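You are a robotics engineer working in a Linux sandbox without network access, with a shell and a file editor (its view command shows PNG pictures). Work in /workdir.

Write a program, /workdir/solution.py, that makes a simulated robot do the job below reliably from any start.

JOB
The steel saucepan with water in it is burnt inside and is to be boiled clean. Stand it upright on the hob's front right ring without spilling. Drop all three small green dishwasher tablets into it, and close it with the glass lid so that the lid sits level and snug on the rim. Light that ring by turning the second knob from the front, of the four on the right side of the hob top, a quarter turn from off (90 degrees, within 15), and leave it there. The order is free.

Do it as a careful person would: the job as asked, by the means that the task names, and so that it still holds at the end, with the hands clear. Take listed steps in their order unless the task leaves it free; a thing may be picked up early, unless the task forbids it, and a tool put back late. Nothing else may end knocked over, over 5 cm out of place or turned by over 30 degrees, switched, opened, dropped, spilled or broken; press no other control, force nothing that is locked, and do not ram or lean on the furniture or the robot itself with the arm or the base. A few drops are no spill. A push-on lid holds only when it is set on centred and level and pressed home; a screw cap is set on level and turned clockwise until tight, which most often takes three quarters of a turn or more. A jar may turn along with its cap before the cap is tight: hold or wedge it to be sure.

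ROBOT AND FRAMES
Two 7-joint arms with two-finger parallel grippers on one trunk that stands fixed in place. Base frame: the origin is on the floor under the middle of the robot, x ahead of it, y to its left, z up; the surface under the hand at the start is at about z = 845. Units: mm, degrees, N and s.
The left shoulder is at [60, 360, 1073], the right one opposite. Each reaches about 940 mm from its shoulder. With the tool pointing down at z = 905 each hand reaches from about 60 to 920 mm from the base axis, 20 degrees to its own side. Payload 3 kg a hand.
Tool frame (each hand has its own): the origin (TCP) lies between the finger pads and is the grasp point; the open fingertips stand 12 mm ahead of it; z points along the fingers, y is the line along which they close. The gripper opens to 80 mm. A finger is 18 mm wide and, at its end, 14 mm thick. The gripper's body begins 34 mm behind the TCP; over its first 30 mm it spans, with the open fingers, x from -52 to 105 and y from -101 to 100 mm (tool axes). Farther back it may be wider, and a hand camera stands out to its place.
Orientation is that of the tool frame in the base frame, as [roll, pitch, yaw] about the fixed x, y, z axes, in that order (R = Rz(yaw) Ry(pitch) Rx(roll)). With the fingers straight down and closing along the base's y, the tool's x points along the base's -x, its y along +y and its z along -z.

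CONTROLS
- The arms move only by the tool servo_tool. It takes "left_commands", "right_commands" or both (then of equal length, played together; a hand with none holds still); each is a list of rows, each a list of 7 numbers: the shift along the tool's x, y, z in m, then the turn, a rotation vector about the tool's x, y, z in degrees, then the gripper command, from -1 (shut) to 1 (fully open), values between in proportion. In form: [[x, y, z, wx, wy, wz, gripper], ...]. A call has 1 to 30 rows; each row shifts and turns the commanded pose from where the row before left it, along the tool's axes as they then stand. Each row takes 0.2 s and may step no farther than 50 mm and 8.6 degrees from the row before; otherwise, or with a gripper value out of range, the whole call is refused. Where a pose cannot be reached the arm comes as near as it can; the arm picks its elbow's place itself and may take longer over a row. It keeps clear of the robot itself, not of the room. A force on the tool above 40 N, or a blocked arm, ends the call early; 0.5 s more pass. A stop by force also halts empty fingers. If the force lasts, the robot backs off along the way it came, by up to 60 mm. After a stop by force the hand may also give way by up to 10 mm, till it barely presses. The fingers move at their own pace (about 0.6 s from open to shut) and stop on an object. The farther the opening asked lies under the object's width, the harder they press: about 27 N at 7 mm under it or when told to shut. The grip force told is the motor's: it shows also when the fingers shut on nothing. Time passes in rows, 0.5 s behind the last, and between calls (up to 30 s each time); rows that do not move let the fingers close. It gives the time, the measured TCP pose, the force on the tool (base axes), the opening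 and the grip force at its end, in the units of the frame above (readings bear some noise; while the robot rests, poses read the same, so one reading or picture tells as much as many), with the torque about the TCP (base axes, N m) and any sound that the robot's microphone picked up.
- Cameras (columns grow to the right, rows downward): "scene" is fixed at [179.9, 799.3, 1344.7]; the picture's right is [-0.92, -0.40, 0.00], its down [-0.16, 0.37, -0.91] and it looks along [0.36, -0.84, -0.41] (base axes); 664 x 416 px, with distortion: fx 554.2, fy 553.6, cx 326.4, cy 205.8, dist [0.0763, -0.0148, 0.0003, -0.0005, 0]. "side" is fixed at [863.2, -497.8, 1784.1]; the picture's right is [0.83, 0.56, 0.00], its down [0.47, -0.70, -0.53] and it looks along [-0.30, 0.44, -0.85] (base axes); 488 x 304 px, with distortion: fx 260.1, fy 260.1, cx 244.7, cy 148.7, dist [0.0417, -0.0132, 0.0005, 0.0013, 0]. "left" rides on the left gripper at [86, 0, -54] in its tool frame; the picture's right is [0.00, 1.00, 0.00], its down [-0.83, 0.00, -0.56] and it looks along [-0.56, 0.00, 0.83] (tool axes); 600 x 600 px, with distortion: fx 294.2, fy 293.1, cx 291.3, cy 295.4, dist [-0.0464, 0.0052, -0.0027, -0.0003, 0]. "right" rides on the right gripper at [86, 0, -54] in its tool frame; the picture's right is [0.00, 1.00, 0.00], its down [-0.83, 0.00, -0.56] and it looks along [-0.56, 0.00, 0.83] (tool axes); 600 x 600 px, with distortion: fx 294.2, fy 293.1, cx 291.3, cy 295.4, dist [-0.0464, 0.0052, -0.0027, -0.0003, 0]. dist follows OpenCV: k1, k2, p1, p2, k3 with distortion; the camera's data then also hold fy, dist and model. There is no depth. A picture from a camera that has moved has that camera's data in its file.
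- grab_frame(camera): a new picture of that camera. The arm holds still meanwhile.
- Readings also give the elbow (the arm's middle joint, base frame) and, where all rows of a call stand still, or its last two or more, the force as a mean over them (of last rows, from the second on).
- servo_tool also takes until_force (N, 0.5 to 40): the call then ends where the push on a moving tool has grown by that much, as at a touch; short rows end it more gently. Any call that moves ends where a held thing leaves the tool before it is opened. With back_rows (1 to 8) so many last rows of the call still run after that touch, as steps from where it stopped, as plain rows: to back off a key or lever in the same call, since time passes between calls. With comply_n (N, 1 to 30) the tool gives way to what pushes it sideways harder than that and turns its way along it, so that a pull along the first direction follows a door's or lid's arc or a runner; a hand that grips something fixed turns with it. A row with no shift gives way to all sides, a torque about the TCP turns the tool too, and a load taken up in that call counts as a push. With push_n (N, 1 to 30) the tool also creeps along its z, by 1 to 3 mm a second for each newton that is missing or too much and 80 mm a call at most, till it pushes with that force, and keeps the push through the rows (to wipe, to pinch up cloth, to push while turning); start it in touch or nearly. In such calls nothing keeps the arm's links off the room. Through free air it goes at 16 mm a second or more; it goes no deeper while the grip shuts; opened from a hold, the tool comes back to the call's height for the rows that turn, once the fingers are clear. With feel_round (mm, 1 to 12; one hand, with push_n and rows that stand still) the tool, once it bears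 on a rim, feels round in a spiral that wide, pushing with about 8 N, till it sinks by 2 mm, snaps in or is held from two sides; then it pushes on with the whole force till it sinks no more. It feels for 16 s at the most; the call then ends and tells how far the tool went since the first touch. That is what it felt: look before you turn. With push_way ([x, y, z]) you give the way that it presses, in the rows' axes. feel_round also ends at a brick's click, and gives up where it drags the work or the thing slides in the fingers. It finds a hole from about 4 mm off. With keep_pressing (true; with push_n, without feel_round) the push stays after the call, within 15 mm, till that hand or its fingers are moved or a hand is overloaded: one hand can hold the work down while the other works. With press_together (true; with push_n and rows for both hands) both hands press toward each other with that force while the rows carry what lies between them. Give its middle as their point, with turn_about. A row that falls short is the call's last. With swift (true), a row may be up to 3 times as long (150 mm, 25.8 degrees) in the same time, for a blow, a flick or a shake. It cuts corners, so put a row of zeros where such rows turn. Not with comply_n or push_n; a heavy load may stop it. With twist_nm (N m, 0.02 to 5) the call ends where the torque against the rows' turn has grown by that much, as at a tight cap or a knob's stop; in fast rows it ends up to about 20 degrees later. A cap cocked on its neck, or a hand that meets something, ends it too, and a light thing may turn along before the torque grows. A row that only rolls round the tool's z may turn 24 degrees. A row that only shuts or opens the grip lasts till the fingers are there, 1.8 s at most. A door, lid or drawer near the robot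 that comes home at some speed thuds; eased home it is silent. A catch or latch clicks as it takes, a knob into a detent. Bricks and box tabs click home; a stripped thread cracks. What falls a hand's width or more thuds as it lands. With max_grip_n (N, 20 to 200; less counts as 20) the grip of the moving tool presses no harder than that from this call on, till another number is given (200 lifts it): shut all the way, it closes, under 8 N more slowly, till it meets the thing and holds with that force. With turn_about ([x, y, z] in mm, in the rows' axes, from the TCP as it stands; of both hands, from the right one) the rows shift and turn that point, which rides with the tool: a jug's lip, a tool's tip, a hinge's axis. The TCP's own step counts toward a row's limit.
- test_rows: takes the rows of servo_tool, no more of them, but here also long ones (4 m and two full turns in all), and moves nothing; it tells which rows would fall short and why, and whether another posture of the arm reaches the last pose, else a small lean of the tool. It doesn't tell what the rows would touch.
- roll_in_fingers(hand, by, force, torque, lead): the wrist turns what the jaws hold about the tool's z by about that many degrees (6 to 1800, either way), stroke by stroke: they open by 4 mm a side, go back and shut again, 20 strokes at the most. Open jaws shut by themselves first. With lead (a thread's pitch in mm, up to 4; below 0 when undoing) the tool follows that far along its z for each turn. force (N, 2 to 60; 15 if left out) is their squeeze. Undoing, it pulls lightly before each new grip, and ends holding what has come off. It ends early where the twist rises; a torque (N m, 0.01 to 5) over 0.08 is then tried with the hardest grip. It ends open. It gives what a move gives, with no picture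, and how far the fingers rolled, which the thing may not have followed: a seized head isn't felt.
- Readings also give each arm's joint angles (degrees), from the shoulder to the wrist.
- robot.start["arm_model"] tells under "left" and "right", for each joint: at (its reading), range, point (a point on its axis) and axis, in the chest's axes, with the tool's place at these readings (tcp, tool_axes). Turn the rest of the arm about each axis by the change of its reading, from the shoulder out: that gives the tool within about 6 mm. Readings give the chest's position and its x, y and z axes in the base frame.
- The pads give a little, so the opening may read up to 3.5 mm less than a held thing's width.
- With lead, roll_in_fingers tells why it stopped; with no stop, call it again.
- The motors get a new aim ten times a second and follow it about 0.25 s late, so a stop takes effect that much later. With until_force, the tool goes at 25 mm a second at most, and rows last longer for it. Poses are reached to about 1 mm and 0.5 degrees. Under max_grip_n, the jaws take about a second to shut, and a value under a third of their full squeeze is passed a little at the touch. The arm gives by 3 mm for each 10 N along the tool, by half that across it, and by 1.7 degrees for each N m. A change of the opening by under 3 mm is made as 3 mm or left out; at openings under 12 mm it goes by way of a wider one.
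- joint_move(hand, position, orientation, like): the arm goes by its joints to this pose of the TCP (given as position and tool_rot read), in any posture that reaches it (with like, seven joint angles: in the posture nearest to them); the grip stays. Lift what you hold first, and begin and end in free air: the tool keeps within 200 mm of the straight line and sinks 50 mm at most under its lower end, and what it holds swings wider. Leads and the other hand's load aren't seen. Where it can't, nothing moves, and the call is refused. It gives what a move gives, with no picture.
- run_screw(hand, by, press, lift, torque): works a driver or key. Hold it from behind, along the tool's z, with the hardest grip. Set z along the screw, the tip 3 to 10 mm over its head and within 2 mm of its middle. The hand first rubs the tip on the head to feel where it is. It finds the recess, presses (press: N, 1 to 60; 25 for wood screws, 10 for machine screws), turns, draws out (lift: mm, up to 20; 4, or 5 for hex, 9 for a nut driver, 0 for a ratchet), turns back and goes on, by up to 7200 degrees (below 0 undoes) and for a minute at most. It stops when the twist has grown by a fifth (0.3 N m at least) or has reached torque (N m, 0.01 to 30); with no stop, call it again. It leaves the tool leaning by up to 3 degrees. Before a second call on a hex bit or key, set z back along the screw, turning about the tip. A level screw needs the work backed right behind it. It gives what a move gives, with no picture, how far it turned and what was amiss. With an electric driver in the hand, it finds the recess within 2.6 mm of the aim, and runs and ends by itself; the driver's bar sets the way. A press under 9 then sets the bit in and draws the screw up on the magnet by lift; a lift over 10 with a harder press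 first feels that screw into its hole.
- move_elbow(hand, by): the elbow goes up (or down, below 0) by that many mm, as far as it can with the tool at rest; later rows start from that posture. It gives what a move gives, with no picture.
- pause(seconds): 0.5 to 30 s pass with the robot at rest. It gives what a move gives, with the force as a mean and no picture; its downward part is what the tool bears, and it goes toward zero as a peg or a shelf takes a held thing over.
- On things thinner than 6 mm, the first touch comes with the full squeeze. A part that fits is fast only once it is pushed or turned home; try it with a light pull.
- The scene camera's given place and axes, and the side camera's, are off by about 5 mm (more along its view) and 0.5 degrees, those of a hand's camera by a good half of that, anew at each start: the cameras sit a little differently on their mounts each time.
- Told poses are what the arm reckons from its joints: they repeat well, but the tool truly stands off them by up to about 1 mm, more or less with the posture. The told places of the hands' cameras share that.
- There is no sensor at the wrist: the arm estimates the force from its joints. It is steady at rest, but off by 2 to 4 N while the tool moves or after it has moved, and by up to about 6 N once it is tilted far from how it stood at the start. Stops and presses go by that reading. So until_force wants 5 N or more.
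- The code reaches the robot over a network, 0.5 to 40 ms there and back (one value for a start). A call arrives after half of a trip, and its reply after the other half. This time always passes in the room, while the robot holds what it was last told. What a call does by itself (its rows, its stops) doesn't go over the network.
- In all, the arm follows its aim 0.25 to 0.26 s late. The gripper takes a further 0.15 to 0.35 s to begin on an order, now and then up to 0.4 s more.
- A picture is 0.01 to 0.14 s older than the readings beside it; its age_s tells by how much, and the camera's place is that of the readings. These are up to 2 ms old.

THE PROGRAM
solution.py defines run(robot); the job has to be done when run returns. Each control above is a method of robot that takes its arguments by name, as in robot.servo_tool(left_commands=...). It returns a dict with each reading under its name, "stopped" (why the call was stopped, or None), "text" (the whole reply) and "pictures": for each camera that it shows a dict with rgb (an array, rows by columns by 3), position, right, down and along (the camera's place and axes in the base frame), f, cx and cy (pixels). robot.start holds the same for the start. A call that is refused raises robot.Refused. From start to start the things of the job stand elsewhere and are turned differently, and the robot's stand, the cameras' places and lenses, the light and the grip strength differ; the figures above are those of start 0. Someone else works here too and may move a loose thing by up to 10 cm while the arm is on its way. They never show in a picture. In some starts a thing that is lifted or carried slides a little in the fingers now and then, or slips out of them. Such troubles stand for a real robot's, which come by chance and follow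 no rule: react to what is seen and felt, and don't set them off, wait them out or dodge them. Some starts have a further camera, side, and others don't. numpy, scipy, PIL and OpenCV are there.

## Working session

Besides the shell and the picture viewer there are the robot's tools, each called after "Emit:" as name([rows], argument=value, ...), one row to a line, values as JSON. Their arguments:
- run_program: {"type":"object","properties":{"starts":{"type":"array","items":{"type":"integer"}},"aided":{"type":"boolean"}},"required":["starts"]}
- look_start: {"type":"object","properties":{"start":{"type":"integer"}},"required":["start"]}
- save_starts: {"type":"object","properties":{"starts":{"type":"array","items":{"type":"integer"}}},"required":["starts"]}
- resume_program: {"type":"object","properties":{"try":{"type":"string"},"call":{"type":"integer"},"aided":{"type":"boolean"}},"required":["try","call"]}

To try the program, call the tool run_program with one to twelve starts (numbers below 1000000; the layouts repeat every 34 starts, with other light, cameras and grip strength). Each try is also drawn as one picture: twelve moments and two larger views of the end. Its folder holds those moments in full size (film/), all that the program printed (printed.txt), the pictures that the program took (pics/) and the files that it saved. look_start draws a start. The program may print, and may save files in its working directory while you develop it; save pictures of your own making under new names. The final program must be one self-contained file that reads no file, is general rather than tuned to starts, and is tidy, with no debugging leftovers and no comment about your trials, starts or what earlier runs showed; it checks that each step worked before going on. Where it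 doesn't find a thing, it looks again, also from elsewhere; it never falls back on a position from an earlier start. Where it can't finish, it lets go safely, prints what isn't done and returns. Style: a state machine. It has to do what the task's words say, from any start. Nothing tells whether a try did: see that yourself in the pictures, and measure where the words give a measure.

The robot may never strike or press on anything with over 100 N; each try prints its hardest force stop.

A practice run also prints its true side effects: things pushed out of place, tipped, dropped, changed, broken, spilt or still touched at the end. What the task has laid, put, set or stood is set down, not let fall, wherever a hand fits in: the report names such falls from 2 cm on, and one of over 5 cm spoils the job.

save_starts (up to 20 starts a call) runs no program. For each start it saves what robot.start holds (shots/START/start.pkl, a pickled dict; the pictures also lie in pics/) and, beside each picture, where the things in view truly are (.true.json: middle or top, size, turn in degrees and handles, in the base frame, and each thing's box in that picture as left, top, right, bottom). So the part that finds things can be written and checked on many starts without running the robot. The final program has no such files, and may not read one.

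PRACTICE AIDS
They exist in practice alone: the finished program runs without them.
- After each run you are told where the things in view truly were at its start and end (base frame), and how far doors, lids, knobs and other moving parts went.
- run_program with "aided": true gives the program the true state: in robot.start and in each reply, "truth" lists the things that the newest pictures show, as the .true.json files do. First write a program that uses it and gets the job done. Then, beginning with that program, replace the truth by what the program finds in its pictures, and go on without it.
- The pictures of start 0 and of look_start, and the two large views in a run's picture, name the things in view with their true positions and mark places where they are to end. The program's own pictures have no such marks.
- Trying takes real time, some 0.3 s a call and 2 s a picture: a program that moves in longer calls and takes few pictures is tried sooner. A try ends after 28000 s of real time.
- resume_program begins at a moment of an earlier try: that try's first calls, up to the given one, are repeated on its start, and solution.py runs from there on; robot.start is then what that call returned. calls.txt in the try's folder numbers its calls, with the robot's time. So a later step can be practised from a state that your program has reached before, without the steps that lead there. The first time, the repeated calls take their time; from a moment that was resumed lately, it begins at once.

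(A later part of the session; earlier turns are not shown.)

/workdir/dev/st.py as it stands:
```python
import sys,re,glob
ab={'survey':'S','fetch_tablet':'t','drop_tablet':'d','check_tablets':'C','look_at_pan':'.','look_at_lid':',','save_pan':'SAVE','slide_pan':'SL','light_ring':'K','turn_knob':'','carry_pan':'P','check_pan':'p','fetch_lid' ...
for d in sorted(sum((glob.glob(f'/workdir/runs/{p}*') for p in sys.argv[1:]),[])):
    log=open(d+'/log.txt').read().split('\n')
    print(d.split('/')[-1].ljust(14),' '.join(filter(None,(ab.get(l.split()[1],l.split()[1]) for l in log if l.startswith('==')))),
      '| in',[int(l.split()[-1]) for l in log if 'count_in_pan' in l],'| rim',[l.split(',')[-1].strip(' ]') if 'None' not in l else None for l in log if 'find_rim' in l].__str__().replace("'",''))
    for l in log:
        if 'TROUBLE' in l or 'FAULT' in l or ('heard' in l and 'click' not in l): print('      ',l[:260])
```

Emit:
run_program(starts=[1,2,3,4,5,6,7,8,9,10], aided=true)

```text
start 1: the program ran to its end; ended at 330 s after 156 calls; force stops 0; side effects: none; picture: runs/028_start1/film.png
truly, at the start (base frame, mm): saucepan middle [510.0, -313.0, 894.0], turned -176.0 degrees; front right ring top [593.0, 247.0, 893.0], turned -90.0 degrees; dishwasher tablet middle [449.0, -77.0, 852.0], turned -85.0 degrees; dishwasher tablet middle [504.0, -106.0, 852.0], turned -11.0 degrees; dishwasher tablet middle [456.0, -163.0, 852.0], turned 69.0 degrees; saucepan lid middle [650.0, -71.0, 894.0], turned -90.0 degrees; front right hob knob middle [674.0, 74.0, 864.0], turned to 0.0 degrees (shut 0.0, open 160.0); front left hob knob middle [593.0, 74.0, 864.0], turned to 0.0 degrees (shut 0.0, open 160.0); medium burner cap middle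 [593.0, 247.0, 878.0], turned -90.0 degrees; steel trivet middle [651.0, -71.0, 855.0], turned -90.0 degrees; back left hob knob middle [754.0, 74.0, 864.0], turned to 0.0 degrees (shut 0.0, open 160.0); pan support middle [712.0, 248.0, 871.0], turned -90.0 degrees
truly, at the end (base frame, mm): saucepan middle [542.0, 179.0, 942.0], turned -125.0 degrees; front right ring top [593.0, 247.0, 893.0], turned -90.0 degrees; dishwasher tablet middle [590.0, 245.0, 905.0], turned -32.0 degrees; dishwasher tablet middle [649.0, 259.0, 905.0], turned -5.0 degrees; dishwasher tablet middle [581.0, 303.0, 905.0], turned -163.0 degrees; saucepan lid middle [591.0, 248.0, 1009.0], turned -90.0 degrees; front right hob knob middle [674.0, 74.0, 864.0], turned to 89.9 degrees (shut 0.0, open 160.0); large burner cap middle [591.0, 477.0, 878.0], turned -90.0 degrees; mug middle [640.0, -660.0, 892.0], turned -120.0 degrees; pan support middle [712.0, 475.0, 871.0], turned -90.0 degrees; medium burner cap middle [593.0, 247.0, 878.0], turned -90.0 degrees
truly, parts that move: front right hob knob turns from 0 (shut) to 160 (open) degrees: 0 at the start, 0 to 89.9 on the way, 89.9 at the end; front left hob knob turns from 0 (shut) to 160 (open) degrees: 0 at the start, 0 to 0 on the way, 0 at the end; back left hob knob turns from 0 (shut) to 160 (open) degrees: 0 at the start, 0 to 0 on the way, 0 at the end; back right hob knob turns from 0 (shut) to 160 (open) degrees: 0 at the start, 0 to 0 on the way, 0 at the end; ignition button slides from 0 (shut) to 3 (open) mm: -0 at the start, -0 to -0 on the way, -0 at the end
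carry_pan: the held thing left the tool
The job is done.

start 2: the program ran to its end; ended at 322 s after 149 calls; force stops 0; side effects: none; picture: runs/028_start2/film.png
truly, at the start (base frame, mm): saucepan middle [454.0, -314.0, 894.0], turned -85.0 degrees; front right ring top [593.0, 347.0, 893.0], turned -90.0 degrees; dishwasher tablet middle [515.0, -29.0, 852.0], turned -40.0 degrees; dishwasher tablet middle [672.0, -131.0, 852.0], turned 171.0 degrees; dishwasher tablet middle [358.0, -98.0, 852.0], turned 41.0 degrees; saucepan lid middle [650.0, 29.0, 894.0], turned -90.0 degrees; front right hob knob middle [674.0, 174.0, 864.0], turned to 0.0 degrees (shut 0.0, open 160.0); front left hob knob middle [593.0, 174.0, 864.0], turned to 0.0 degrees (shut 0.0, open 160.0); medium burner cap middle [593.0, 347.0, 878.0], turned -90.0 degrees; steel trivet middle [651.0, 29.0, 855.0], turned -90.0 degrees; back left hob knob middle [754.0, 174.0, 864.0], turned to 0.0 degrees (shut 0.0, open 160.0); pan support middle [712.0, 348.0, 871.0], turned -90.0 degrees; back right hob knob middle [834.0, 174.0, 864.0], turned to 0.0 degrees (shut 0.0, open 160.0); kettle lid middle [904.0, -185.0, 982.0], turned 110.0 degrees; mug middle [640.0, -560.0, 892.0], turned -120.0 degrees; small burner cap middle [834.0, 351.0, 878.0], turned -90.0 degrees
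truly, at the end (base frame, mm): saucepan middle [544.0, 274.0, 942.0], turned -125.0 degrees; front right ring top [593.0, 347.0, 893.0], turned -90.0 degrees; dishwasher tablet middle [642.0, 369.0, 905.0], turned -76.0 degrees; dishwasher tablet middle [598.0, 359.0, 905.0], turned 145.0 degrees; dishwasher tablet middle [591.0, 398.0, 905.0], turned 23.0 degrees; saucepan lid middle [592.0, 342.0, 1009.0], turned -90.0 degrees; front right hob knob middle [674.0, 174.0, 864.0], turned to 89.6 degrees (shut 0.0, open 160.0); large burner cap middle [591.0, 577.0, 878.0], turned -90.0 degrees; mug middle [640.0, -560.0, 892.0], turned -120.0 degrees; medium burner cap middle [593.0, 347.0, 878.0], turned -90.0 degrees; cereal bowl middle [650.0, -730.0, 879.0], turned -90.0 degrees; pan support middle [712.0, 574.0, 871.0], turned -90.0 degrees; oven timer dial middle [419.0, 617.0, 756.0], turned to 0.0 degrees (shut 0.0, open 270.0); oven mode dial middle [419.0, 453.0, 756.0], turned to 0.0 degrees (shut 0.0, open 200.0); oven temperature dial middle [419.0, 386.0, 756.0], turned to 0.0 degrees (shut 0.0, open 260.0)
truly, parts that move: front right hob knob turns from 0 (shut) to 160 (open) degrees: 0 at the start, 0 to 89.6 on the way, 89.6 at the end; front left hob knob turns from 0 (shut) to 160 (open) degrees: 0 at the start, 0 to 0 on the way, 0 at the end; back left hob knob turns from 0 (shut) to 160 (open) degrees: 0 at the start, 0 to 0 on the way, 0 at the end; back right hob knob turns from 0 (shut) to 160 (open) degrees: 0 at the start, 0 to 0 on the way, 0 at the end; oven timer dial turns from 0 (shut) to 270 (open) degrees: 0 at the start, 0 to 0 on the way, 0 at the end; oven mode dial turns from 0 (shut) to 200 (open) degrees: 0 at the start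, 0 to 0 on the way, 0 at the end; oven temperature dial turns from 0 (shut) to 260 (open) degrees: 0 at the start, 0 to 0 on the way, 0 at the end; top drawer slides from 0 (shut) to 475 (open) mm: 0 at the start, 0 to 0 on the way, 0 at the end
carry_pan: the held thing left the tool
The job is done.

start 3: the program ran to its end; ended at 381 s after 177 calls; force stops 0; side effects: none; picture: runs/028_start3/film.png
truly, at the start (base frame, mm): saucepan middle [550.0, -333.0, 894.0], turned -90.0 degrees; front right ring top [543.0, 297.0, 893.0], turned -90.0 degrees; dishwasher tablet middle [361.0, -128.0, 852.0], turned -179.0 degrees; dishwasher tablet middle [310.0, -174.0, 852.0], turned -118.0 degrees; dishwasher tablet middle [293.0, -260.0, 852.0], turned -164.0 degrees; saucepan lid middle [600.0, -21.0, 894.0], turned -90.0 degrees; front right hob knob middle [624.0, 124.0, 864.0], turned to 0.0 degrees (shut 0.0, open 160.0); front left hob knob middle [543.0, 124.0, 864.0], turned to 0.0 degrees (shut 0.0, open 160.0); steel trivet middle [601.0, -21.0, 855.0], turned -90.0 degrees; back left hob knob middle [704.0, 124.0, 864.0], turned to 0.0 degrees (shut 0.0, open 160.0); mug middle [590.0, -610.0, 892.0], turned -120.0 degrees; medium burner cap middle [543.0, 297.0, 878.0], turned -90.0 degrees; back right hob knob middle [784.0, 124.0, 864.0], turned to 0.0 degrees (shut 0.0, open 160.0); pan support middle [662.0, 298.0, 871.0], turned -90.0 degrees
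truly, at the end (base frame, mm): saucepan middle [496.0, 226.0, 942.0], turned -124.0 degrees; front right ring top [543.0, 297.0, 893.0], turned -90.0 degrees; dishwasher tablet middle [542.0, 348.0, 905.0], turned -179.0 degrees; dishwasher tablet middle [588.0, 336.0, 905.0], turned -136.0 degrees; dishwasher tablet middle [564.0, 309.0, 905.0], turned -94.0 degrees; saucepan lid middle [544.0, 295.0, 1009.0], turned -84.0 degrees; front right hob knob middle [624.0, 124.0, 864.0], turned to 90.3 degrees (shut 0.0, open 160.0); large burner cap middle [541.0, 527.0, 878.0], turned -90.0 degrees; mug middle [590.0, -610.0, 892.0], turned -120.0 degrees; pan support middle [662.0, 525.0, 871.0], turned -90.0 degrees; medium burner cap middle [543.0, 297.0, 878.0], turned -90.0 degrees; cereal bowl middle [600.0, -780.0, 879.0], turned -90.0 degrees
truly, parts that move: front right hob knob turns from 0 (shut) to 160 (open) degrees: 0 at the start, 0 to 90.3 on the way, 90.3 at the end; front left hob knob turns from 0 (shut) to 160 (open) degrees: 0 at the start, 0 to 0 on the way, 0 at the end; back left hob knob turns from 0 (shut) to 160 (open) degrees: 0 at the start, 0 to 0 on the way, 0 at the end; back right hob knob turns from 0 (shut) to 160 (open) degrees: 0 at the start, 0 to 0 on the way, 0 at the end; ignition button slides from 0 (shut) to 3 (open) mm: -0 at the start, -0 to -0 on the way, -0 at the end; oven mode dial turns from 0 (shut) to 200 (open) degrees: 0 at the start, 0 to 0 on the way, 0 at the end
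carry_pan: the held thing left the tool
fetch_lid: stopped in row 2 (left hand): the held thing left the tool; the commanded pose is now the measured one
The job is done.

start 4: the program ran to its end; ended at 881 s after 395 calls; force stops 0; side effects: none; picture: runs/028_start4/film.png
truly, at the start (base frame, mm): saucepan middle [650.0, -383.0, 894.0], turned -90.0 degrees; front right ring top [643.0, 247.0, 893.0], turned -90.0 degrees; dishwasher tablet middle [558.0, -77.0, 852.0], turned 78.0 degrees; dishwasher tablet middle [477.0, -192.0, 852.0], turned 24.0 degrees; dishwasher tablet middle [473.0, -301.0, 852.0], turned -159.0 degrees; saucepan lid middle [700.0, -71.0, 894.0], turned -90.0 degrees; front right hob knob middle [724.0, 74.0, 864.0], turned to 0.0 degrees (shut 0.0, open 160.0); medium burner cap middle [643.0, 247.0, 878.0], turned -90.0 degrees; front left hob knob middle [643.0, 74.0, 864.0], turned to 0.0 degrees (shut 0.0, open 160.0); pan support middle [762.0, 248.0, 871.0], turned -90.0 degrees; back left hob knob middle [804.0, 74.0, 864.0], turned to 0.0 degrees (shut 0.0, open 160.0); steel trivet middle [701.0, -71.0, 855.0], turned -90.0 degrees; small burner cap middle [884.0, 251.0, 878.0], turned -90.0 degrees; back right hob knob middle [884.0, 74.0, 864.0], turned to 0.0 degrees (shut 0.0, open 160.0); kettle lid middle [954.0, -284.0, 982.0], turned 110.0 degrees
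truly, at the end (base frame, mm): saucepan middle [611.0, 143.0, 942.0], turned -136.0 degrees; front right ring top [643.0, 247.0, 893.0], turned -90.0 degrees; dishwasher tablet middle [652.0, 211.0, 905.0], turned -46.0 degrees; dishwasher tablet middle [694.0, 245.0, 905.0], turned -108.0 degrees; dishwasher tablet middle [651.0, 257.0, 905.0], turned 104.0 degrees; saucepan lid middle [700.0, -71.0, 894.0], turned -90.0 degrees; front right hob knob middle [724.0, 74.0, 864.0], turned to 88.8 degrees (shut 0.0, open 160.0); large burner cap middle [641.0, 477.0, 878.0], turned -90.0 degrees; mug middle [690.0, -660.0, 892.0], turned -120.0 degrees; pan support middle [762.0, 476.0, 871.0], turned -90.0 degrees
truly, parts that move: front right hob knob turns from 0 (shut) to 160 (open) degrees: 0 at the start, 0 to 88.8 on the way, 88.8 at the end; front left hob knob turns from 0 (shut) to 160 (open) degrees: 0 at the start, 0 to 0 on the way, 0 at the end; back left hob knob turns from 0 (shut) to 160 (open) degrees: 0 at the start, 0 to 0 on the way, 0 at the end; back right hob knob turns from 0 (shut) to 160 (open) degrees: 0 at the start, 0 to 0 on the way, 0 at the end; top drawer slides from 0 (shut) to 475 (open) mm: 0 at the start, 0 to 0 on the way, 0 at the end; second drawer slides from 0 (shut) to 475 (open) mm: 0 at the start, 0 to 0 on the way, 0 at the end; third drawer slides from 0 (shut) to 475 (open) mm: 0 at the start, 0 to 0 on the way, 0 at the end; ignition button slides from 0 (shut) to 3 (open) mm: -0 at the start, -0 to -0 on the way, -0 at the end
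carry_pan: the held thing left the tool
survey: the saucepan is not to be seen
slide_pan: no hand fits round the tablets that are left
survey: the saucepan is not to be seen
slide_pan: no hand fits round the tablets that are left
survey: the saucepan is not to be seen
survey: the saucepan is not to be seen
slide_pan: no hand fits round the tablets that are left
survey: the saucepan is not to be seen
survey: the saucepan is not to be seen
slide_pan: no hand fits round the tablets that are left
survey: the saucepan is not to be seen
slide_pan: no hand fits round the tablets that are left
slide_pan: no hand fits round the tablets that are left
survey: the saucepan is not to be seen
Not done: pan on the ring, lid on

start 5: the program ran to its end; ended at 328 s after 153 calls; force stops 0; side effects: none; picture: runs/028_start5/film.png
truly, at the start (base frame, mm): saucepan middle [581.0, -258.0, 894.0], turned -84.0 degrees; front right ring top [593.0, 347.0, 893.0], turned -90.0 degrees; dishwasher tablet middle [396.0, -94.0, 852.0], turned 75.0 degrees; dishwasher tablet middle [477.0, -33.0, 852.0], turned -168.0 degrees; dishwasher tablet middle [429.0, -243.0, 852.0], turned -11.0 degrees; saucepan lid middle [650.0, 29.0, 894.0], turned -90.0 degrees; front right hob knob middle [674.0, 174.0, 864.0], turned to 0.0 degrees (shut 0.0, open 160.0); medium burner cap middle [593.0, 347.0, 878.0], turned -90.0 degrees; front left hob knob middle [593.0, 174.0, 864.0], turned to 0.0 degrees (shut 0.0, open 160.0); pan support middle [712.0, 348.0, 871.0], turned -90.0 degrees; back left hob knob middle [754.0, 174.0, 864.0], turned to 0.0 degrees (shut 0.0, open 160.0); steel trivet middle [651.0, 29.0, 855.0], turned -90.0 degrees; mug middle [640.0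, -560.0, 892.0], turned -120.0 degrees; small burner cap middle [834.0, 351.0, 878.0], turned -90.0 degrees; back right hob knob middle [834.0, 174.0, 864.0], turned to 0.0 degrees (shut 0.0, open 160.0); kettle lid middle [904.0, -184.0, 982.0], turned 110.0 degrees
truly, at the end (base frame, mm): saucepan middle [543.0, 274.0, 942.0], turned -124.0 degrees; front right ring top [593.0, 347.0, 893.0], turned -90.0 degrees; dishwasher tablet middle [578.0, 317.0, 905.0], turned -39.0 degrees; dishwasher tablet middle [625.0, 346.0, 905.0], turned 75.0 degrees; dishwasher tablet middle [565.0, 398.0, 905.0], turned -76.0 degrees; saucepan lid middle [591.0, 343.0, 1009.0], turned -90.0 degrees; front right hob knob middle [674.0, 174.0, 864.0], turned to 89.7 degrees (shut 0.0, open 160.0); large burner cap middle [591.0, 577.0, 878.0], turned -90.0 degrees; mug middle [640.0, -560.0, 892.0], turned -120.0 degrees; medium burner cap middle [593.0, 347.0, 878.0], turned -90.0 degrees; cereal bowl middle [650.0, -730.0, 879.0], turned -90.0 degrees; pan support middle [712.0, 575.0, 871.0], turned -90.0 degrees; oven timer dial middle [419.0, 617.0, 756.0], turned to 0.0 degrees (shut 0.0, open 270.0); oven mode dial middle [419.0, 453.0, 756.0], turned to 0.0 degrees (shut 0.0, open 200.0); oven temperature dial middle [419.0, 386.0, 756.0], turned to 0.0 degrees (shut 0.0, open 260.0)
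truly, parts that move: front right hob knob turns from 0 (shut) to 160 (open) degrees: 0 at the start, 0 to 89.7 on the way, 89.7 at the end; front left hob knob turns from 0 (shut) to 160 (open) degrees: 0 at the start, 0 to 0 on the way, 0 at the end; back left hob knob turns from 0 (shut) to 160 (open) degrees: 0 at the start, 0 to 0 on the way, 0 at the end; back right hob knob turns from 0 (shut) to 160 (open) degrees: 0 at the start, 0 to 0 on the way, 0 at the end; oven timer dial turns from 0 (shut) to 270 (open) degrees: 0 at the start, 0 to 0 on the way, 0 at the end; oven mode dial turns from 0 (shut) to 200 (open) degrees: 0 at the start, 0 to 0 on the way, 0 at the end; oven temperature dial turns from 0 (shut) to 260 (open) degrees: 0 at the start, 0 to 0 on the way, 0 at the end; top drawer slides from 0 (shut) to 475 (open) mm: 0 at the start, 0 to 0 on the way, 0 at the end
carry_pan: the held thing left the tool
The job is done.

start 6: the program ran to its end; ended at 335 s after 157 calls; force stops 0; side effects: none; picture: runs/028_start6/film.png
truly, at the start (base frame, mm): saucepan middle [545.0, -378.0, 894.0], turned -41.0 degrees; front right ring top [643.0, 247.0, 893.0], turned -90.0 degrees; dishwasher tablet middle [517.0, -28.0, 852.0], turned -16.0 degrees; dishwasher tablet middle [558.0, -151.0, 852.0], turned 54.0 degrees; dishwasher tablet middle [484.0, -168.0, 852.0], turned 78.0 degrees; saucepan lid middle [700.0, -71.0, 894.0], turned -90.0 degrees; front right hob knob middle [724.0, 74.0, 864.0], turned to 0.0 degrees (shut 0.0, open 160.0); front left hob knob middle [643.0, 74.0, 864.0], turned to 0.0 degrees (shut 0.0, open 160.0); medium burner cap middle [643.0, 247.0, 878.0], turned -90.0 degrees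; steel trivet middle [701.0, -71.0, 855.0], turned -90.0 degrees; back left hob knob middle [804.0, 74.0, 864.0], turned to 0.0 degrees (shut 0.0, open 160.0); pan support middle [762.0, 248.0, 871.0], turned -90.0 degrees; back right hob knob middle [884.0, 74.0, 864.0], turned to 0.0 degrees (shut 0.0, open 160.0)
truly, at the end (base frame, mm): saucepan middle [593.0, 179.0, 942.0], turned -126.0 degrees; front right ring top [643.0, 247.0, 893.0], turned -90.0 degrees; dishwasher tablet middle [610.0, 200.0, 905.0], turned -31.0 degrees; dishwasher tablet middle [689.0, 236.0, 905.0], turned -3.0 degrees; dishwasher tablet middle [631.0, 243.0, 911.0], turned -89.0 degrees; saucepan lid middle [643.0, 247.0, 1009.0], turned -89.0 degrees; front right hob knob middle [724.0, 74.0, 864.0], turned to 89.5 degrees (shut 0.0, open 160.0); large burner cap middle [641.0, 477.0, 878.0], turned -90.0 degrees; mug middle [690.0, -660.0, 892.0], turned -120.0 degrees; pan support middle [762.0, 475.0, 871.0], turned -90.0 degrees
truly, parts that move: front right hob knob turns from 0 (shut) to 160 (open) degrees: 0 at the start, 0 to 89.5 on the way, 89.5 at the end; front left hob knob turns from 0 (shut) to 160 (open) degrees: 0 at the start, 0 to 0 on the way, 0 at the end; back left hob knob turns from 0 (shut) to 160 (open) degrees: 0 at the start, 0 to 0 on the way, 0 at the end; back right hob knob turns from 0 (shut) to 160 (open) degrees: 0 at the start, 0 to 0 on the way, 0 at the end; oven temperature dial turns from 0 (shut) to 260 (open) degrees: 0 at the start, 0 to 0 on the way, 0 at the end; top drawer slides from 0 (shut) to 475 (open) mm: 0 at the start, 0 to 0 on the way, 0 at the end; second drawer slides from 0 (shut) to 475 (open) mm: 0 at the start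, 0 to 0 on the way, 0 at the end; ignition button slides from 0 (shut) to 3 (open) mm: -0 at the start, -0 to -0 on the way, -0 at the end
carry_pan: the held thing left the tool
The job is done.

start 7: the program ran to its end; ended at 745 s after 317 calls; force stops 0; side effects: saucepan was let fall 5 cm into its place; picture: runs/028_start7/film.png
truly, at the start (base frame, mm): saucepan middle [600.0, -283.0, 894.0], turned -90.0 degrees; front right ring top [593.0, 347.0, 893.0], turned -90.0 degrees; dishwasher tablet middle [473.0, 0.0, 852.0], turned 122.0 degrees; dishwasher tablet middle [448.0, -194.0, 852.0], turned -14.0 degrees; dishwasher tablet middle [397.0, -123.0, 852.0], turned -86.0 degrees; saucepan lid middle [650.0, 29.0, 894.0], turned -90.0 degrees; front right hob knob middle [674.0, 174.0, 864.0], turned to 0.0 degrees (shut 0.0, open 160.0); medium burner cap middle [593.0, 347.0, 878.0], turned -90.0 degrees; kettle lid middle [904.0, -185.0, 982.0], turned 110.0 degrees; front left hob knob middle [593.0, 174.0, 864.0], turned to 0.0 degrees (shut 0.0, open 160.0); mug middle [640.0, -560.0, 892.0], turned -120.0 degrees; stove kettle middle [910.0, -200.0, 957.0], turned 110.0 degrees; pan support middle [712.0, 348.0, 871.0], turned -90.0 degrees
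truly, at the end (base frame, mm): saucepan middle [437.0, -69.0, 894.0], turned -128.0 degrees; front right ring top [593.0, 347.0, 893.0], turned -90.0 degrees; dishwasher tablet middle [445.0, -31.0, 861.0], turned 148.0 degrees; dishwasher tablet middle [434.0, 18.0, 862.0], turned -20.0 degrees; dishwasher tablet middle [475.0, -42.0, 866.0], turned -121.0 degrees; saucepan lid middle [654.0, 30.0, 894.0], turned -90.0 degrees; front right hob knob middle [674.0, 174.0, 864.0], turned to 0.0 degrees (shut 0.0, open 160.0); large burner cap middle [591.0, 577.0, 878.0], turned -90.0 degrees; mug middle [640.0, -560.0, 892.0], turned -120.0 degrees; medium burner cap middle [593.0, 347.0, 878.0], turned -90.0 degrees; cereal bowl middle [650.0, -730.0, 879.0], turned -90.0 degrees; pan support middle [712.0, 574.0, 871.0], turned -90.0 degrees; oven timer dial middle [419.0, 617.0, 756.0], turned to 0.0 degrees (shut 0.0, open 270.0); oven mode dial middle [419.0, 453.0, 756.0], turned to 0.0 degrees (shut 0.0, open 200.0); oven temperature dial middle [419.0, 386.0, 756.0], turned to 0.0 degrees (shut 0.0, open 260.0)
truly, parts that move: front right hob knob turns from 0 (shut) to 160 (open) degrees: 0 at the start, 0 to 90.2 on the way, 0 at the end; front left hob knob turns from 0 (shut) to 160 (open) degrees: 0 at the start, 0 to 0 on the way, 0 at the end; back left hob knob turns from 0 (shut) to 160 (open) degrees: 0 at the start, 0 to 0 on the way, 0 at the end; back right hob knob turns from 0 (shut) to 160 (open) degrees: 0 at the start, 0 to 0 on the way, 0 at the end; oven timer dial turns from 0 (shut) to 270 (open) degrees: 0 at the start, 0 to 0 on the way, 0 at the end; oven mode dial turns from 0 (shut) to 200 (open) degrees: 0 at the start, 0 to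 0 on the way, 0 at the end; oven temperature dial turns from 0 (shut) to 260 (open) degrees: 0 at the start, 0 to 0 on the way, 0 at the end; top drawer slides from 0 (shut) to 475 (open) mm: 0 at the start, 0 to 0 on the way, 0 at the end
carry_pan: the held thing left the tool
carry_pan: the left hand met something on its way down
carry_pan: the left hand met something on its way down
carry_pan: the left hand met something on its way down
carry_pan: the left hand met something on its way down
carry_pan: the left hand met something on its way down
carry_pan: the left hand met something on its way down
carry_pan: the left hand met something on its way down
Not done: pan on the ring, ring lit, lid on

start 8: the program ran to its end; ended at 344 s after 157 calls; force stops 0; side effects: none; picture: runs/028_start8/film.png
truly, at the start (base frame, mm): saucepan middle [591.0, -260.0, 894.0], turned 172.0 degrees; front right ring top [643.0, 297.0, 893.0], turned -90.0 degrees; dishwasher tablet middle [495.0, 31.0, 852.0], turned 42.0 degrees; dishwasher tablet middle [551.0, -96.0, 852.0], turned 60.0 degrees; dishwasher tablet middle [475.0, -85.0, 852.0], turned 50.0 degrees; saucepan lid middle [700.0, -21.0, 894.0], turned -90.0 degrees; front right hob knob middle [724.0, 124.0, 864.0], turned to 0.0 degrees (shut 0.0, open 160.0); front left hob knob middle [643.0, 124.0, 864.0], turned to 0.0 degrees (shut 0.0, open 160.0); medium burner cap middle [643.0, 297.0, 878.0], turned -90.0 degrees; pan support middle [762.0, 298.0, 871.0], turned -90.0 degrees; steel trivet middle [701.0, -21.0, 855.0], turned -90.0 degrees; back left hob knob middle [804.0, 124.0, 864.0], turned to 0.0 degrees (shut 0.0, open 160.0)
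truly, at the end (base frame, mm): saucepan middle [589.0, 223.0, 942.0], turned -125.0 degrees; front right ring top [643.0, 297.0, 893.0], turned -90.0 degrees; dishwasher tablet middle [601.0, 244.0, 905.0], turned 144.0 degrees; dishwasher tablet middle [575.0, 276.0, 905.0], turned 13.0 degrees; dishwasher tablet middle [632.0, 227.0, 905.0], turned 85.0 degrees; saucepan lid middle [637.0, 292.0, 1009.0], turned -85.0 degrees; front right hob knob middle [724.0, 124.0, 864.0], turned to 88.0 degrees (shut 0.0, open 160.0); large burner cap middle [641.0, 527.0, 878.0], turned -90.0 degrees; mug middle [690.0, -610.0, 892.0], turned -120.0 degrees; oven timer dial middle [469.0, 567.0, 756.0], turned to 0.0 degrees (shut 0.0, open 270.0); medium burner cap middle [643.0, 297.0, 878.0], turned -90.0 degrees; pan support middle [762.0, 525.0, 871.0], turned -90.0 degrees; oven mode dial middle [469.0, 403.0, 756.0], turned to 0.0 degrees (shut 0.0, open 200.0)
truly, parts that move: front right hob knob turns from 0 (shut) to 160 (open) degrees: 0 at the start, 0 to 88 on the way, 88 at the end; front left hob knob turns from 0 (shut) to 160 (open) degrees: 0 at the start, 0 to 0 on the way, 0 at the end; back left hob knob turns from 0 (shut) to 160 (open) degrees: 0 at the start, 0 to 0 on the way, 0 at the end; oven temperature dial turns from 0 (shut) to 260 (open) degrees: 0 at the start, 0 to 0 on the way, 0 at the end; back right hob knob turns from 0 (shut) to 160 (open) degrees: 0 at the start, 0 to 0 on the way, 0 at the end; oven timer dial turns from 0 (shut) to 270 (open) degrees: 0 at the start, 0 to 0 on the way, 0 at the end; oven mode dial turns from 0 (shut) to 200 (open) degrees: 0 at the start, 0 to 0 on the way, 0 at the end; ignition button slides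 from 0 (shut) to 3 (open) mm: -0 at the start, -0 to -0 on the way, -0 at the end
carry_pan: the held thing left the tool
The job is done.

start 9: the program ran to its end; ended at 302 s after 139 calls; force stops 0; side effects: none; picture: runs/028_start9/film.png
truly, at the start (base frame, mm): saucepan middle [531.0, -388.0, 894.0], turned -13.0 degrees; front right ring top [593.0, 297.0, 893.0], turned -90.0 degrees; dishwasher tablet middle [470.0, 52.0, 852.0], turned -157.0 degrees; dishwasher tablet middle [436.0, -88.0, 852.0], turned 15.0 degrees; dishwasher tablet middle [335.0, -171.0, 852.0], turned -6.0 degrees; saucepan lid middle [650.0, -21.0, 894.0], turned -90.0 degrees; front right hob knob middle [674.0, 124.0, 864.0], turned to 0.0 degrees (shut 0.0, open 160.0); front left hob knob middle [593.0, 124.0, 864.0], turned to 0.0 degrees (shut 0.0, open 160.0); medium burner cap middle [593.0, 297.0, 878.0], turned -90.0 degrees; steel trivet middle [651.0, -21.0, 855.0], turned -90.0 degrees; back left hob knob middle [754.0, 124.0, 864.0], turned to 0.0 degrees (shut 0.0, open 160.0); pan support middle [712.0, 298.0, 871.0], turned -90.0 degrees; mug middle [640.0, -610.0, 892.0], turned -120.0 degrees; back right hob knob middle [834.0, 124.0, 864.0], turned to 0.0 degrees (shut 0.0, open 160.0); small burner cap middle [834.0, 301.0, 878.0], turned -90.0 degrees; kettle lid middle [904.0, -234.0, 982.0], turned 110.0 degrees
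truly, at the end (base frame, mm): saucepan middle [544.0, 225.0, 942.0], turned -125.0 degrees; front right ring top [593.0, 297.0, 893.0], turned -90.0 degrees; dishwasher tablet middle [555.0, 248.0, 905.0], turned 120.0 degrees; dishwasher tablet middle [533.0, 271.0, 905.0], turned -150.0 degrees; saucepan lid middle [593.0, 293.0, 1009.0], turned -90.0 degrees; front right hob knob middle [674.0, 124.0, 864.0], turned to 89.2 degrees (shut 0.0, open 160.0); large burner cap middle [591.0, 527.0, 878.0], turned -90.0 degrees; mug middle [640.0, -610.0, 892.0], turned -120.0 degrees; pan support middle [712.0, 525.0, 871.0], turned -90.0 degrees; medium burner cap middle [593.0, 297.0, 878.0], turned -90.0 degrees; oven timer dial middle [419.0, 567.0, 756.0], turned to 0.0 degrees (shut 0.0, open 270.0); cereal bowl middle [650.0, -780.0, 879.0], turned -90.0 degrees; oven mode dial middle [419.0, 403.0, 756.0], turned to 0.0 degrees (shut 0.0, open 200.0)
truly, parts that move: front right hob knob turns from 0 (shut) to 160 (open) degrees: 0 at the start, 0 to 89.2 on the way, 89.2 at the end; front left hob knob turns from 0 (shut) to 160 (open) degrees: 0 at the start, 0 to 0 on the way, -0 at the end; back left hob knob turns from 0 (shut) to 160 (open) degrees: 0 at the start, 0 to 0 on the way, 0 at the end; back right hob knob turns from 0 (shut) to 160 (open) degrees: 0 at the start, 0 to 0 on the way, 0 at the end; hood visor slides from 0 (shut) to 140 (open) mm: 0 at the start, 0 to 0 on the way, 0 at the end; ignition button slides from 0 (shut) to 3 (open) mm: -0 at the start, -0 to -0 on the way, -0 at the end; oven timer dial turns from 0 (shut) to 270 (open) degrees: 0 at the start, 0 to 0 on the way, 0 at the end; oven mode dial turns from 0 (shut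) to 200 (open) degrees: 0 at the start, 0 to 0 on the way, 0 at the end
carry_pan: the held thing left the tool
The job is done.

start 10: the program ran to its end; ended at 274 s after 130 calls; force stops 0; side effects: none; picture: runs/028_start10/film.png
truly, at the start (base frame, mm): saucepan middle [500.0, -342.0, 894.0], turned -98.0 degrees; front right ring top [643.0, 347.0, 893.0], turned -90.0 degrees; dishwasher tablet middle [550.0, 33.0, 852.0], turned 73.0 degrees; dishwasher tablet middle [472.0, 238.0, 852.0], turned 86.0 degrees; dishwasher tablet middle [653.0, -259.0, 852.0], turned 161.0 degrees; saucepan lid middle [700.0, 29.0, 894.0], turned -90.0 degrees; front right hob knob middle [724.0, 174.0, 864.0], turned to 0.0 degrees (shut 0.0, open 160.0); front left hob knob middle [643.0, 174.0, 864.0], turned to 0.0 degrees (shut 0.0, open 160.0); medium burner cap middle [643.0, 347.0, 878.0], turned -90.0 degrees; steel trivet middle [701.0, 29.0, 855.0], turned -90.0 degrees; back left hob knob middle [804.0, 174.0, 864.0], turned to 0.0 degrees (shut 0.0, open 160.0); pan support middle [762.0, 348.0, 871.0], turned -90.0 degrees
truly, at the end (base frame, mm): saucepan middle [591.0, 273.0, 942.0], turned -126.0 degrees; front right ring top [643.0, 347.0, 893.0], turned -90.0 degrees; dishwasher tablet middle [687.0, 323.0, 905.0], turned 130.0 degrees; dishwasher tablet middle [607.0, 291.0, 905.0], turned -36.0 degrees; dishwasher tablet middle [620.0, 335.0, 905.0], turned 153.0 degrees; saucepan lid middle [640.0, 341.0, 1009.0], turned -90.0 degrees; front right hob knob middle [724.0, 174.0, 864.0], turned to 89.6 degrees (shut 0.0, open 160.0); large burner cap middle [641.0, 577.0, 878.0], turned -90.0 degrees;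 mug middle [690.0, -560.0, 892.0], turned -120.0 degrees; medium burner cap middle [643.0, 347.0, 878.0], turned -90.0 degrees; cereal bowl middle [700.0, -730.0, 879.0], turned -90.0 degrees; pan support middle [762.0, 574.0, 871.0], turned -90.0 degrees
truly, parts that move: front right hob knob turns from 0 (shut) to 160 (open) degrees: 0 at the start, 0 to 89.6 on the way, 89.6 at the end; front left hob knob turns from 0 (shut) to 160 (open) degrees: 0 at the start, 0 to 0 on the way, 0 at the end; back left hob knob turns from 0 (shut) to 160 (open) degrees: 0 at the start, 0 to 0 on the way, 0 at the end; back right hob knob turns from 0 (shut) to 160 (open) degrees: 0 at the start, 0 to 0 on the way, 0 at the end; oven temperature dial turns from 0 (shut) to 260 (open) degrees: 0 at the start, 0 to 0 on the way, 0 at the end; top drawer slides from 0 (shut) to 475 (open) mm: 0 at the start, 0 to 0 on the way, 0 at the end; oven door turns from 0 (shut) to 88 (open) degrees: -0 at the start, -0 to -0 on the way, -0 at the end; second drawer slides from 0 (shut) to 475 (open) mm: 0 at the start, 0 to 0 on the way, 0 at the end
carry_pan: the held thing left the tool
The job is done.
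```

```bash
cd /workdir/dev; python3 st.py 028 | cut -c1-260 | grep -v "FAULT planned" | sed 's/, (.dishwasher.*lid/ lid/' | awk '!seen[$0]++' | head -70; for s in 4 7; do echo; grep -B4 -A12 "FAULT now" ../runs/028_start$s/log.txt | cut -c1-230 | sed 's/ q \[[^]]*\]//'; done
```

```text
028_start1     S t d t d t d C . SL . . K P , . SAVE !R S P , . p L , l c F | in [0, 3, 5] | rim [0.49, 0.58, 0.59, 0.9, 0.82, 0.76, 0.81, 0.85, 0.8, 0.71]
       FAULT now [('saucepan', [447.0, -231.0, 938.0], 9) lid', [650.0, -71.0, 894.0], 0)]
          TROUBLE the held thing left the tool
028_start10    S t d t d t d C . K P , . SAVE !R S p L , l c F | in [0, 3, 3] | rim [0.43, 0.51, 0.47, 0.75, 0.78, 0.88, 0.61]
       FAULT now [('saucepan', [565.0, 169.0, 919.0], 14) lid', [700.0, 29.0, 894.0], 0)]
028_start2     S t d t d t d C . K P , . SAVE !R S P , . p L , l c F | in [0, 3, 3] | rim [0.37, 0.5, 0.48, 0.88, 0.88, 0.88, 0.89, 0.68]
       FAULT now [('saucepan', [474.0, -112.0, 928.0], 14) lid', [653.0, 30.0, 894.0], 0)]
028_start3     S t d t d t d C . K P , . SAVE !R S P , . p L , !R S p L , l c F | in [0, 3, 3, 3] | rim [0.43, 0.49, 0.52, 0.88, 0.74, 0.75, 0.78, 0.8, 0.65]
       FAULT now [('saucepan', [414.0, -33.0, 930.0], 11) lid', [600.0, -21.0, 894.0], 0)]
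          TROUBLE stopped in row 2 (left hand): the held thing left the tool; the commanded pose is now the measured one
028_start4     S t d t d t d C . SL . . K P , . SAVE !R S !R S p P . SL !R S !R S p P . SL !R S !R S !R S p P . SL !R S !R S !R S p P . SL !R S !R S p P . SL !R S p P . SL !R S F | in [0, 3, 1, 0, 0, 1, 0, 3] | rim [0.57, 0.51, 0.45, 0.89, 0.74, 0.78, 0.83, 0.
       FAULT now [('saucepan', [534.0, 40.0, 943.0], 22) lid', [700.0, -71.0, 894.0], 0)]
          TROUBLE the saucepan is not to be seen
          TROUBLE no hand fits round the tablets that are left
028_start5     S t d t d t d C . K P , . SAVE !R S P , . p L , l c F | in [0, 3, 3] | rim [0.55, 0.38, 0.47, 0.87, 0.82, 0.78, 0.9, 0.73]
       FAULT now [('saucepan', [504.0, 184.0, 951.0], 4) lid', [650.0, 29.0, 894.0], 0)]
028_start6     S t d t d t d C . SL . . K P , . SAVE !R S P , . p L , l c F | in [0, 3, 3] | rim [0.48, 0.48, 0.46, 0.82, 0.77, 0.75, 0.83, 0.84, 0.8, 0.76]
       FAULT now [('saucepan', [537.0, -257.0, 891.0], 15) lid', [700.0, -71.0, 894.0], 0)]
028_start7     S t d t d t d C . K P , . SAVE !R S P , . !R S P , . !R S P , . !R S P , . !R S P , . !R S P , . !R S P , . F | in [0, 3, 6, 5, 6, 5, 2, 4, 4] | rim [0.45, 0.49, 0.53, 0.83, 0.74, 0.61, 0.66, 0.58, 0.62, 0.67, 0.55, 0.68]
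       FAULT now [('saucepan', [459.0, -56.0, 897.0], 13) lid', [653.0, 30.0, 894.0], 0)]
          TROUBLE the left hand met something on its way down
028_start8     S t d t d t d C . SL . . K P , . SAVE !R S P , . p L , l c F | in [0, 3, 3] | rim [0.53, 0.48, 0.58, 0.85, 0.88, 0.87, 0.87, 0.88, 0.82, 0.72]
       FAULT now [('saucepan', [513.0, 18.0, 889.0], 22) lid', [700.0, -21.0, 894.0], 0)]
028_start9     S t d t d t d C . SL . . K P , . SAVE !R S p L , l c F | in [0, 3, 2] | rim [0.4, 0.55, 0.48, 0.78, 0.72, 0.91, 0.83, 0.85, 0.69]
       FAULT now [('saucepan', [514.0, 33.0, 901.0], 21) lid', [650.0, -21.0, 894.0], 0)]

  86 l n1 t183.2 [631.3, -188.2, 921.7] [-179.6, 19.9, 178.2] F [-5.8, 0.0, -0.8] gap 5.6 
  87 r n1 t184.5 [625.3, -459.2, 928.2] [-180.0, 0.1, -91.6] F [2.3, 0.7, -0.4] gap 23.9 
  88 l n8 t186.7 [632.9, -188.1, 958.4] [-179.5, 19.9, 178.2] F [-3.3, -3.1, -7.4] gap 5.6 
  88 r n8 t186.7 [626.2, -459.2, 963.8] [-180.0, 0.1, -91.6] F [4.4, 1.9, -5.2] gap 23.9 
FAULT now [('saucepan', [534.0, 40.0, 943.0], 22), ('dishwasher tablet', [571.0, 89.0, 901.0], 22), ('dishwasher tablet', [607.0, 129.0, 901.0], 22), ('dishwasher tablet', [555.0, 153.0, 879.0], 22), ('saucepan lid', [700.0, -71.0
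  89 l n30 t195.9 [611.2, 194.0, 988.7] [-179.9, 19.8, 153.2] F [-2.4, -0.4, -0.7] gap 0.0 the held thing left the tool
  89 r n30 t195.9 [488.9, -48.1, 993.9] [-180.0, -0.3, -115.8] F [-2.0, 0.4, -3.5] gap 24.5 the held thing left the tool
== save_pan 195.9
  90 l n12 t199.1 [687.0, 313.8, 1048.5] [179.6, 19.9, 145.1] F [-2.8, 0.2, -3.5] gap 0.0 
  90 r n12 t199.1 [537.0, 88.0, 996.6] [-179.9, 0.2, -127.2] F [1.7, -6.2, 0.4] gap 23.6 
  91 r n8 t201.2 [537.9, 87.8, 966.6] [-180.0, 0.3, -127.5] F [2.6, -3.1, 0.5] gap 24.5 
   TROUBLE the held thing left the tool
== recover 201.2
== free_hands 201.2
  92 l n1 t202.4 [686.9, 313.4, 1048.6] [179.6, 19.9, 145.1] F [-1.6, -2.0, -2.4] gap 30.1 
  93 r n1 t204.3 [539.3, 87.5, 967.1] [179.7, 0.1, -128.1] F [1.0, 0.2, 0.2] gap 53.9 
  94 l n1 t205.1 [686.3, 313.7, 1079.9] [179.6, 19.9, 145.1] F [-1.0, -0.8, -2.4] gap 30.1 

  77 l n1 t160.2 [599.5, -118.3, 922.0] [-179.4, 20.2, -180.0] F [-0.1, 0.8, 0.5] gap 5.3 
  78 r n1 t162.1 [600.4, -388.0, 927.7] [179.7, -0.1, -89.9] F [-1.8, -1.0, 0.4] gap 23.8 
  79 l n4 t163.6 [602.2, -116.6, 944.2] [-179.8, 20.3, -179.7] F [-1.1, 2.7, 3.2] gap 8.0 
  79 r n4 t163.6 [600.9, -388.4, 947.6] [179.8, -0.1, -89.9] F [-0.7, 0.5, -2.5] gap 23.4 
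FAULT now [('saucepan', [459.0, -56.0, 897.0], 13), ('dishwasher tablet', [466.0, -22.0, 863.0], 13), ('dishwasher tablet', [447.0, 42.0, 864.0], 13), ('dishwasher tablet', [510.0, -2.0, 875.0], 13), ('saucepan lid', [653.0, 30.0,
  80 l n30 t169.7 [518.6, 99.5, 982.7] [180.0, 20.1, 166.1] F [0.2, 0.3, 2.6] gap 0.0 the held thing left the tool
  80 r n30 t169.7 [453.5, -162.4, 991.6] [-179.7, 0.0, -103.9] F [-2.5, -1.3, 0.7] gap 0.0 the held thing left the tool
== save_pan 169.7
  81 l n19 t174.2 [599.7, -117.2, 1000.5] [-180.0, 20.0, 179.7] F [0.2, 1.4, 0.9] gap 0.0 
  81 r n19 t174.2 [600.6, -388.9, 1006.5] [-179.9, 0.2, -90.0] F [-1.8, 1.0, 0.7] gap 0.0 
   TROUBLE the held thing left the tool
== recover 174.2
== free_hands 174.2
  82 l n1 t175.3 [599.7, -116.8, 1001.4] [-180.0, 20.0, 179.7] F [-0.6, 1.0, 1.4] gap 30.0 
  83 r n1 t176.4 [600.4, -388.4, 1006.5] [-179.9, 0.1, -90.0] F [-1.6, 1.0, 0.7] gap 30.0 
  84 l n2 t177.3 [599.8, -116.6, 1079.7] [-180.0, 19.9, 179.7] F [0.4, -1.0, 1.6] gap 30.0 
  85 r n2 t178.3 [599.8, -388.5, 1080.4] [-179.9, 0.1, -90.0] F [-3.8, -1.5, 0.2] gap 30.0 
```

View /workdir/runs/028_start4/film.png

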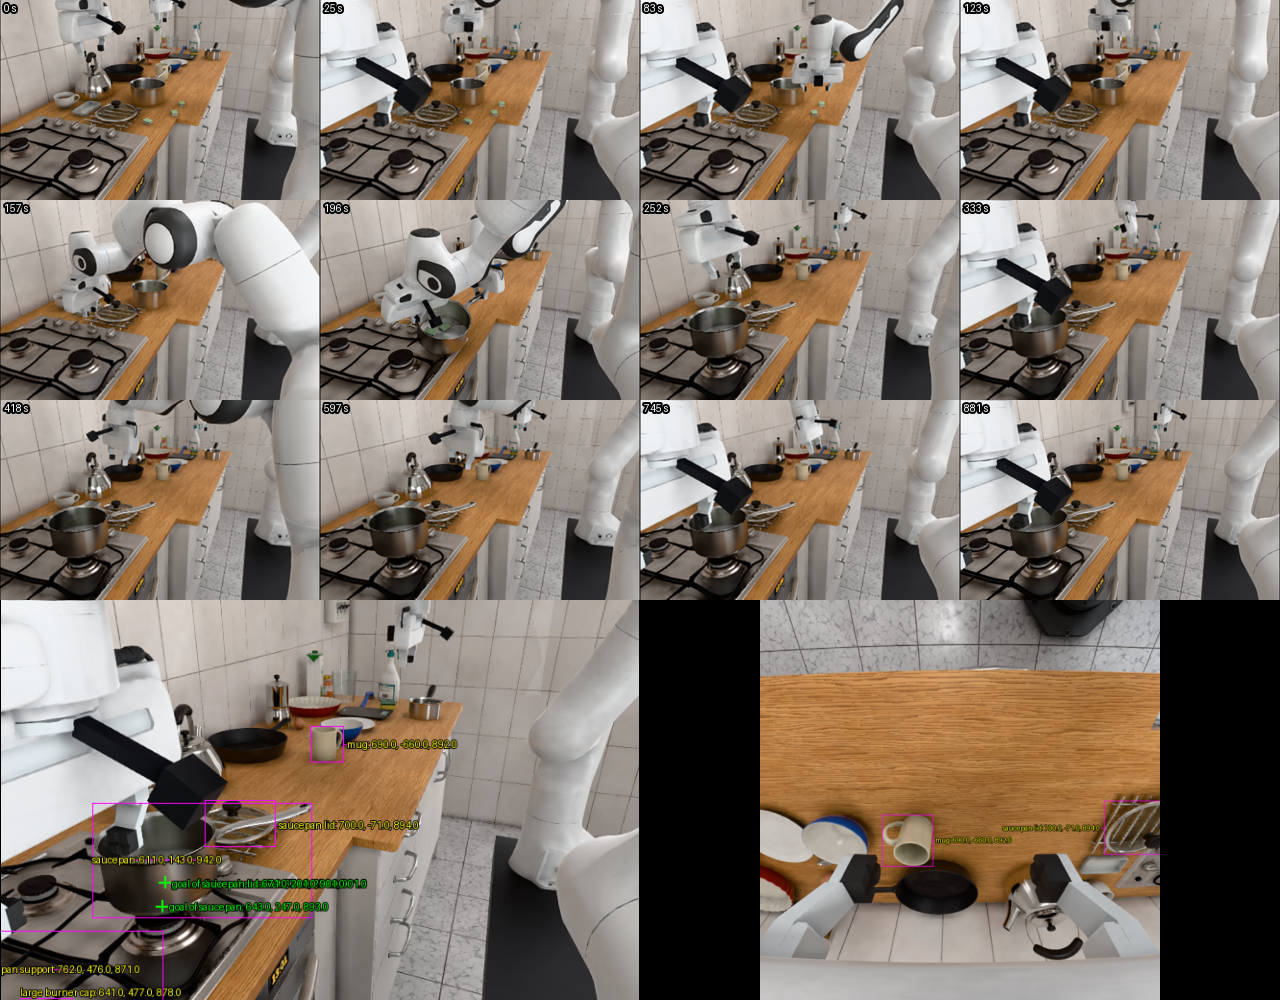

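```bash
cd /workdir/dev; awk '/FAULT now/{f=1} f' ../runs/028_start4/log.txt | grep -E "^==|find_|Pan\(|TROUBLE" | grep -v "look_round\|free_hands\|recover" | cut -c1-150 | head -44; echo; awk '/FAULT now/{f=1} f' ../runs/028_start7/log.txt | awk '/== carry_pan/{c++} c==1' | cut -c1-230 | sed 's/ q \[[^]]*\]//' | head -24; grep -n "FAULT now" ../runs/028_start7/log.txt | cut -c1-100
```

```text
== save_pan 195.9
   TROUBLE the held thing left the tool
== survey 213.8
     find_lid [702.  -73.5 877. ]
     find_pan None
   TROUBLE the saucepan is not to be seen
== survey 249.3
     find_lid [702.  -67.5 877. ]
     find_pan Pan(rim=array([670.2, 202. , 986. ]), yaw=np.float64(-136.0))
== check_pan 276.2
     find_rim [672.7 200.5 986. ] [88.37, 0.72]
== carry_pan 302.3
== look_at_pan 302.3
     find_rim [671.4 201.5 986. ] [88.62, 0.85]
     find_rim [671.6 200.2 986. ] [88.48, 0.68]
     Pan(rim=array([671.6, 200.2, 986. ]), yaw=np.float64(106.0))
== slide_pan 308.9
   TROUBLE no hand fits round the tablets that are left
== survey 313.7
     find_lid [698.  -67.5 877. ]
     find_pan None
   TROUBLE the saucepan is not to be seen
== survey 348.8
     find_lid [702.  -67.5 877. ]
     find_pan Pan(rim=array([670.2, 202. , 986. ]), yaw=np.float64(-135.5))
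== check_pan 374.9
     find_rim [673.  200.6 986. ] [88.52, 0.66]
== carry_pan 396.3
== look_at_pan 396.3
     find_rim [670.9 201.2 986. ] [88.36, 0.81]
     find_rim [671.7 199.8 986. ] [88.23, 0.73]
     Pan(rim=array([671.7, 199.8, 986. ]), yaw=np.float64(105.0))
== slide_pan 402.8
   TROUBLE no hand fits round the tablets that are left
== survey 407.4
     find_lid [702.  -69.5 877. ]
     find_pan None
   TROUBLE the saucepan is not to be seen
== survey 446.9
     find_lid [704.  -71.5 877. ]
     find_pan None
   TROUBLE the saucepan is not to be seen
== survey 484.4
     find_lid [704.  -67.5 877. ]

== carry_pan 211.5
== look_at_lid 211.5
  103 r n20 t225.5 [439.0, -550.1, 1172.5] [179.9, -0.1, -180.0] F [-1.0, -0.6, -0.9] gap 79.6 
  104 l n24 t231.3 [606.0, 29.5, 1033.2] [179.8, -14.8, -0.3] F [-0.9, 2.0, 2.3] gap 80.0 
  105 pic left
     find_lid [654.1  31.9 877. ]
  106 l n24 t236.7 [439.8, 550.5, 1172.6] [-179.9, -0.1, 179.8] F [0.5, -0.5, 2.3] gap 80.0 
== look_at_pan 236.7
  107 r n12 t239.7 [468.5, -23.2, 1154.1] [179.9, -10.0, -117.5] F [0.1, -1.8, 0.5] gap 79.6 
  108 pic right
     find_rim [488.7  16.3 938. ] [88.44, 0.61]
     Pan(rim=array([488.7,  16.3, 938. ]), yaw=np.float64(-117.0))
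  109 r n6 t242.3 [403.5, -153.0, 972.5] [179.9, 0.0, -117.1] F [-2.9, 1.0, 2.1] gap 55.7 
  110 r n5 t244.7 [401.6, -153.0, 928.4] [-180.0, 0.0, -117.1] F [-4.6, 0.3, 3.4] gap 55.7 
  111 l n12 t247.7 [524.7, 87.9, 966.7] [179.9, 20.1, 153.1] F [-0.2, 0.9, 1.5] gap 40.1 
  112 l n5 t250.3 [526.0, 89.5, 928.8] [179.9, 20.0, 153.1] F [0.9, 0.1, 4.7] gap 40.1 stopped in row 5 (left hand): the force on the tool changed by as much as was asked; the commanded pose now lies
   TROUBLE the left hand met something on its way down
== recover 250.3
== free_hands 250.3
  113 l n2 t251.2 [526.4, 89.3, 994.4] [-180.0, 20.1, 153.1] F [1.0, 0.5, -0.2] gap 40.1 
  114 r n2 t252.9 [402.2, -152.6, 994.4] [179.9, 0.0, -117.1] F [-2.5, -1.1, 0.5] gap 55.7 
  115 l n12 t256.0 [440.6, 550.2, 1172.9] [-179.8, 0.0, 180.0] F [-0.6, 0.2, 0.3] gap 40.1 
  116 r n11 t258.7 [437.9, -550.9, 1172.5] [179.9, 0.1, 179.9] F [-2.3, 0.0, 0.3] gap 55.7 
  117 r n0 t259.8 [440.2, -550.0, 1172.9] [-179.9, 0.1, 180.0] F [-4.4, 1.5, 1.5] gap 55.7 
123:FAULT now [('saucepan', [459.0, -56.0, 897.0], 13), ('dishwasher tablet', [466.0, -22.0, 863.0],
```

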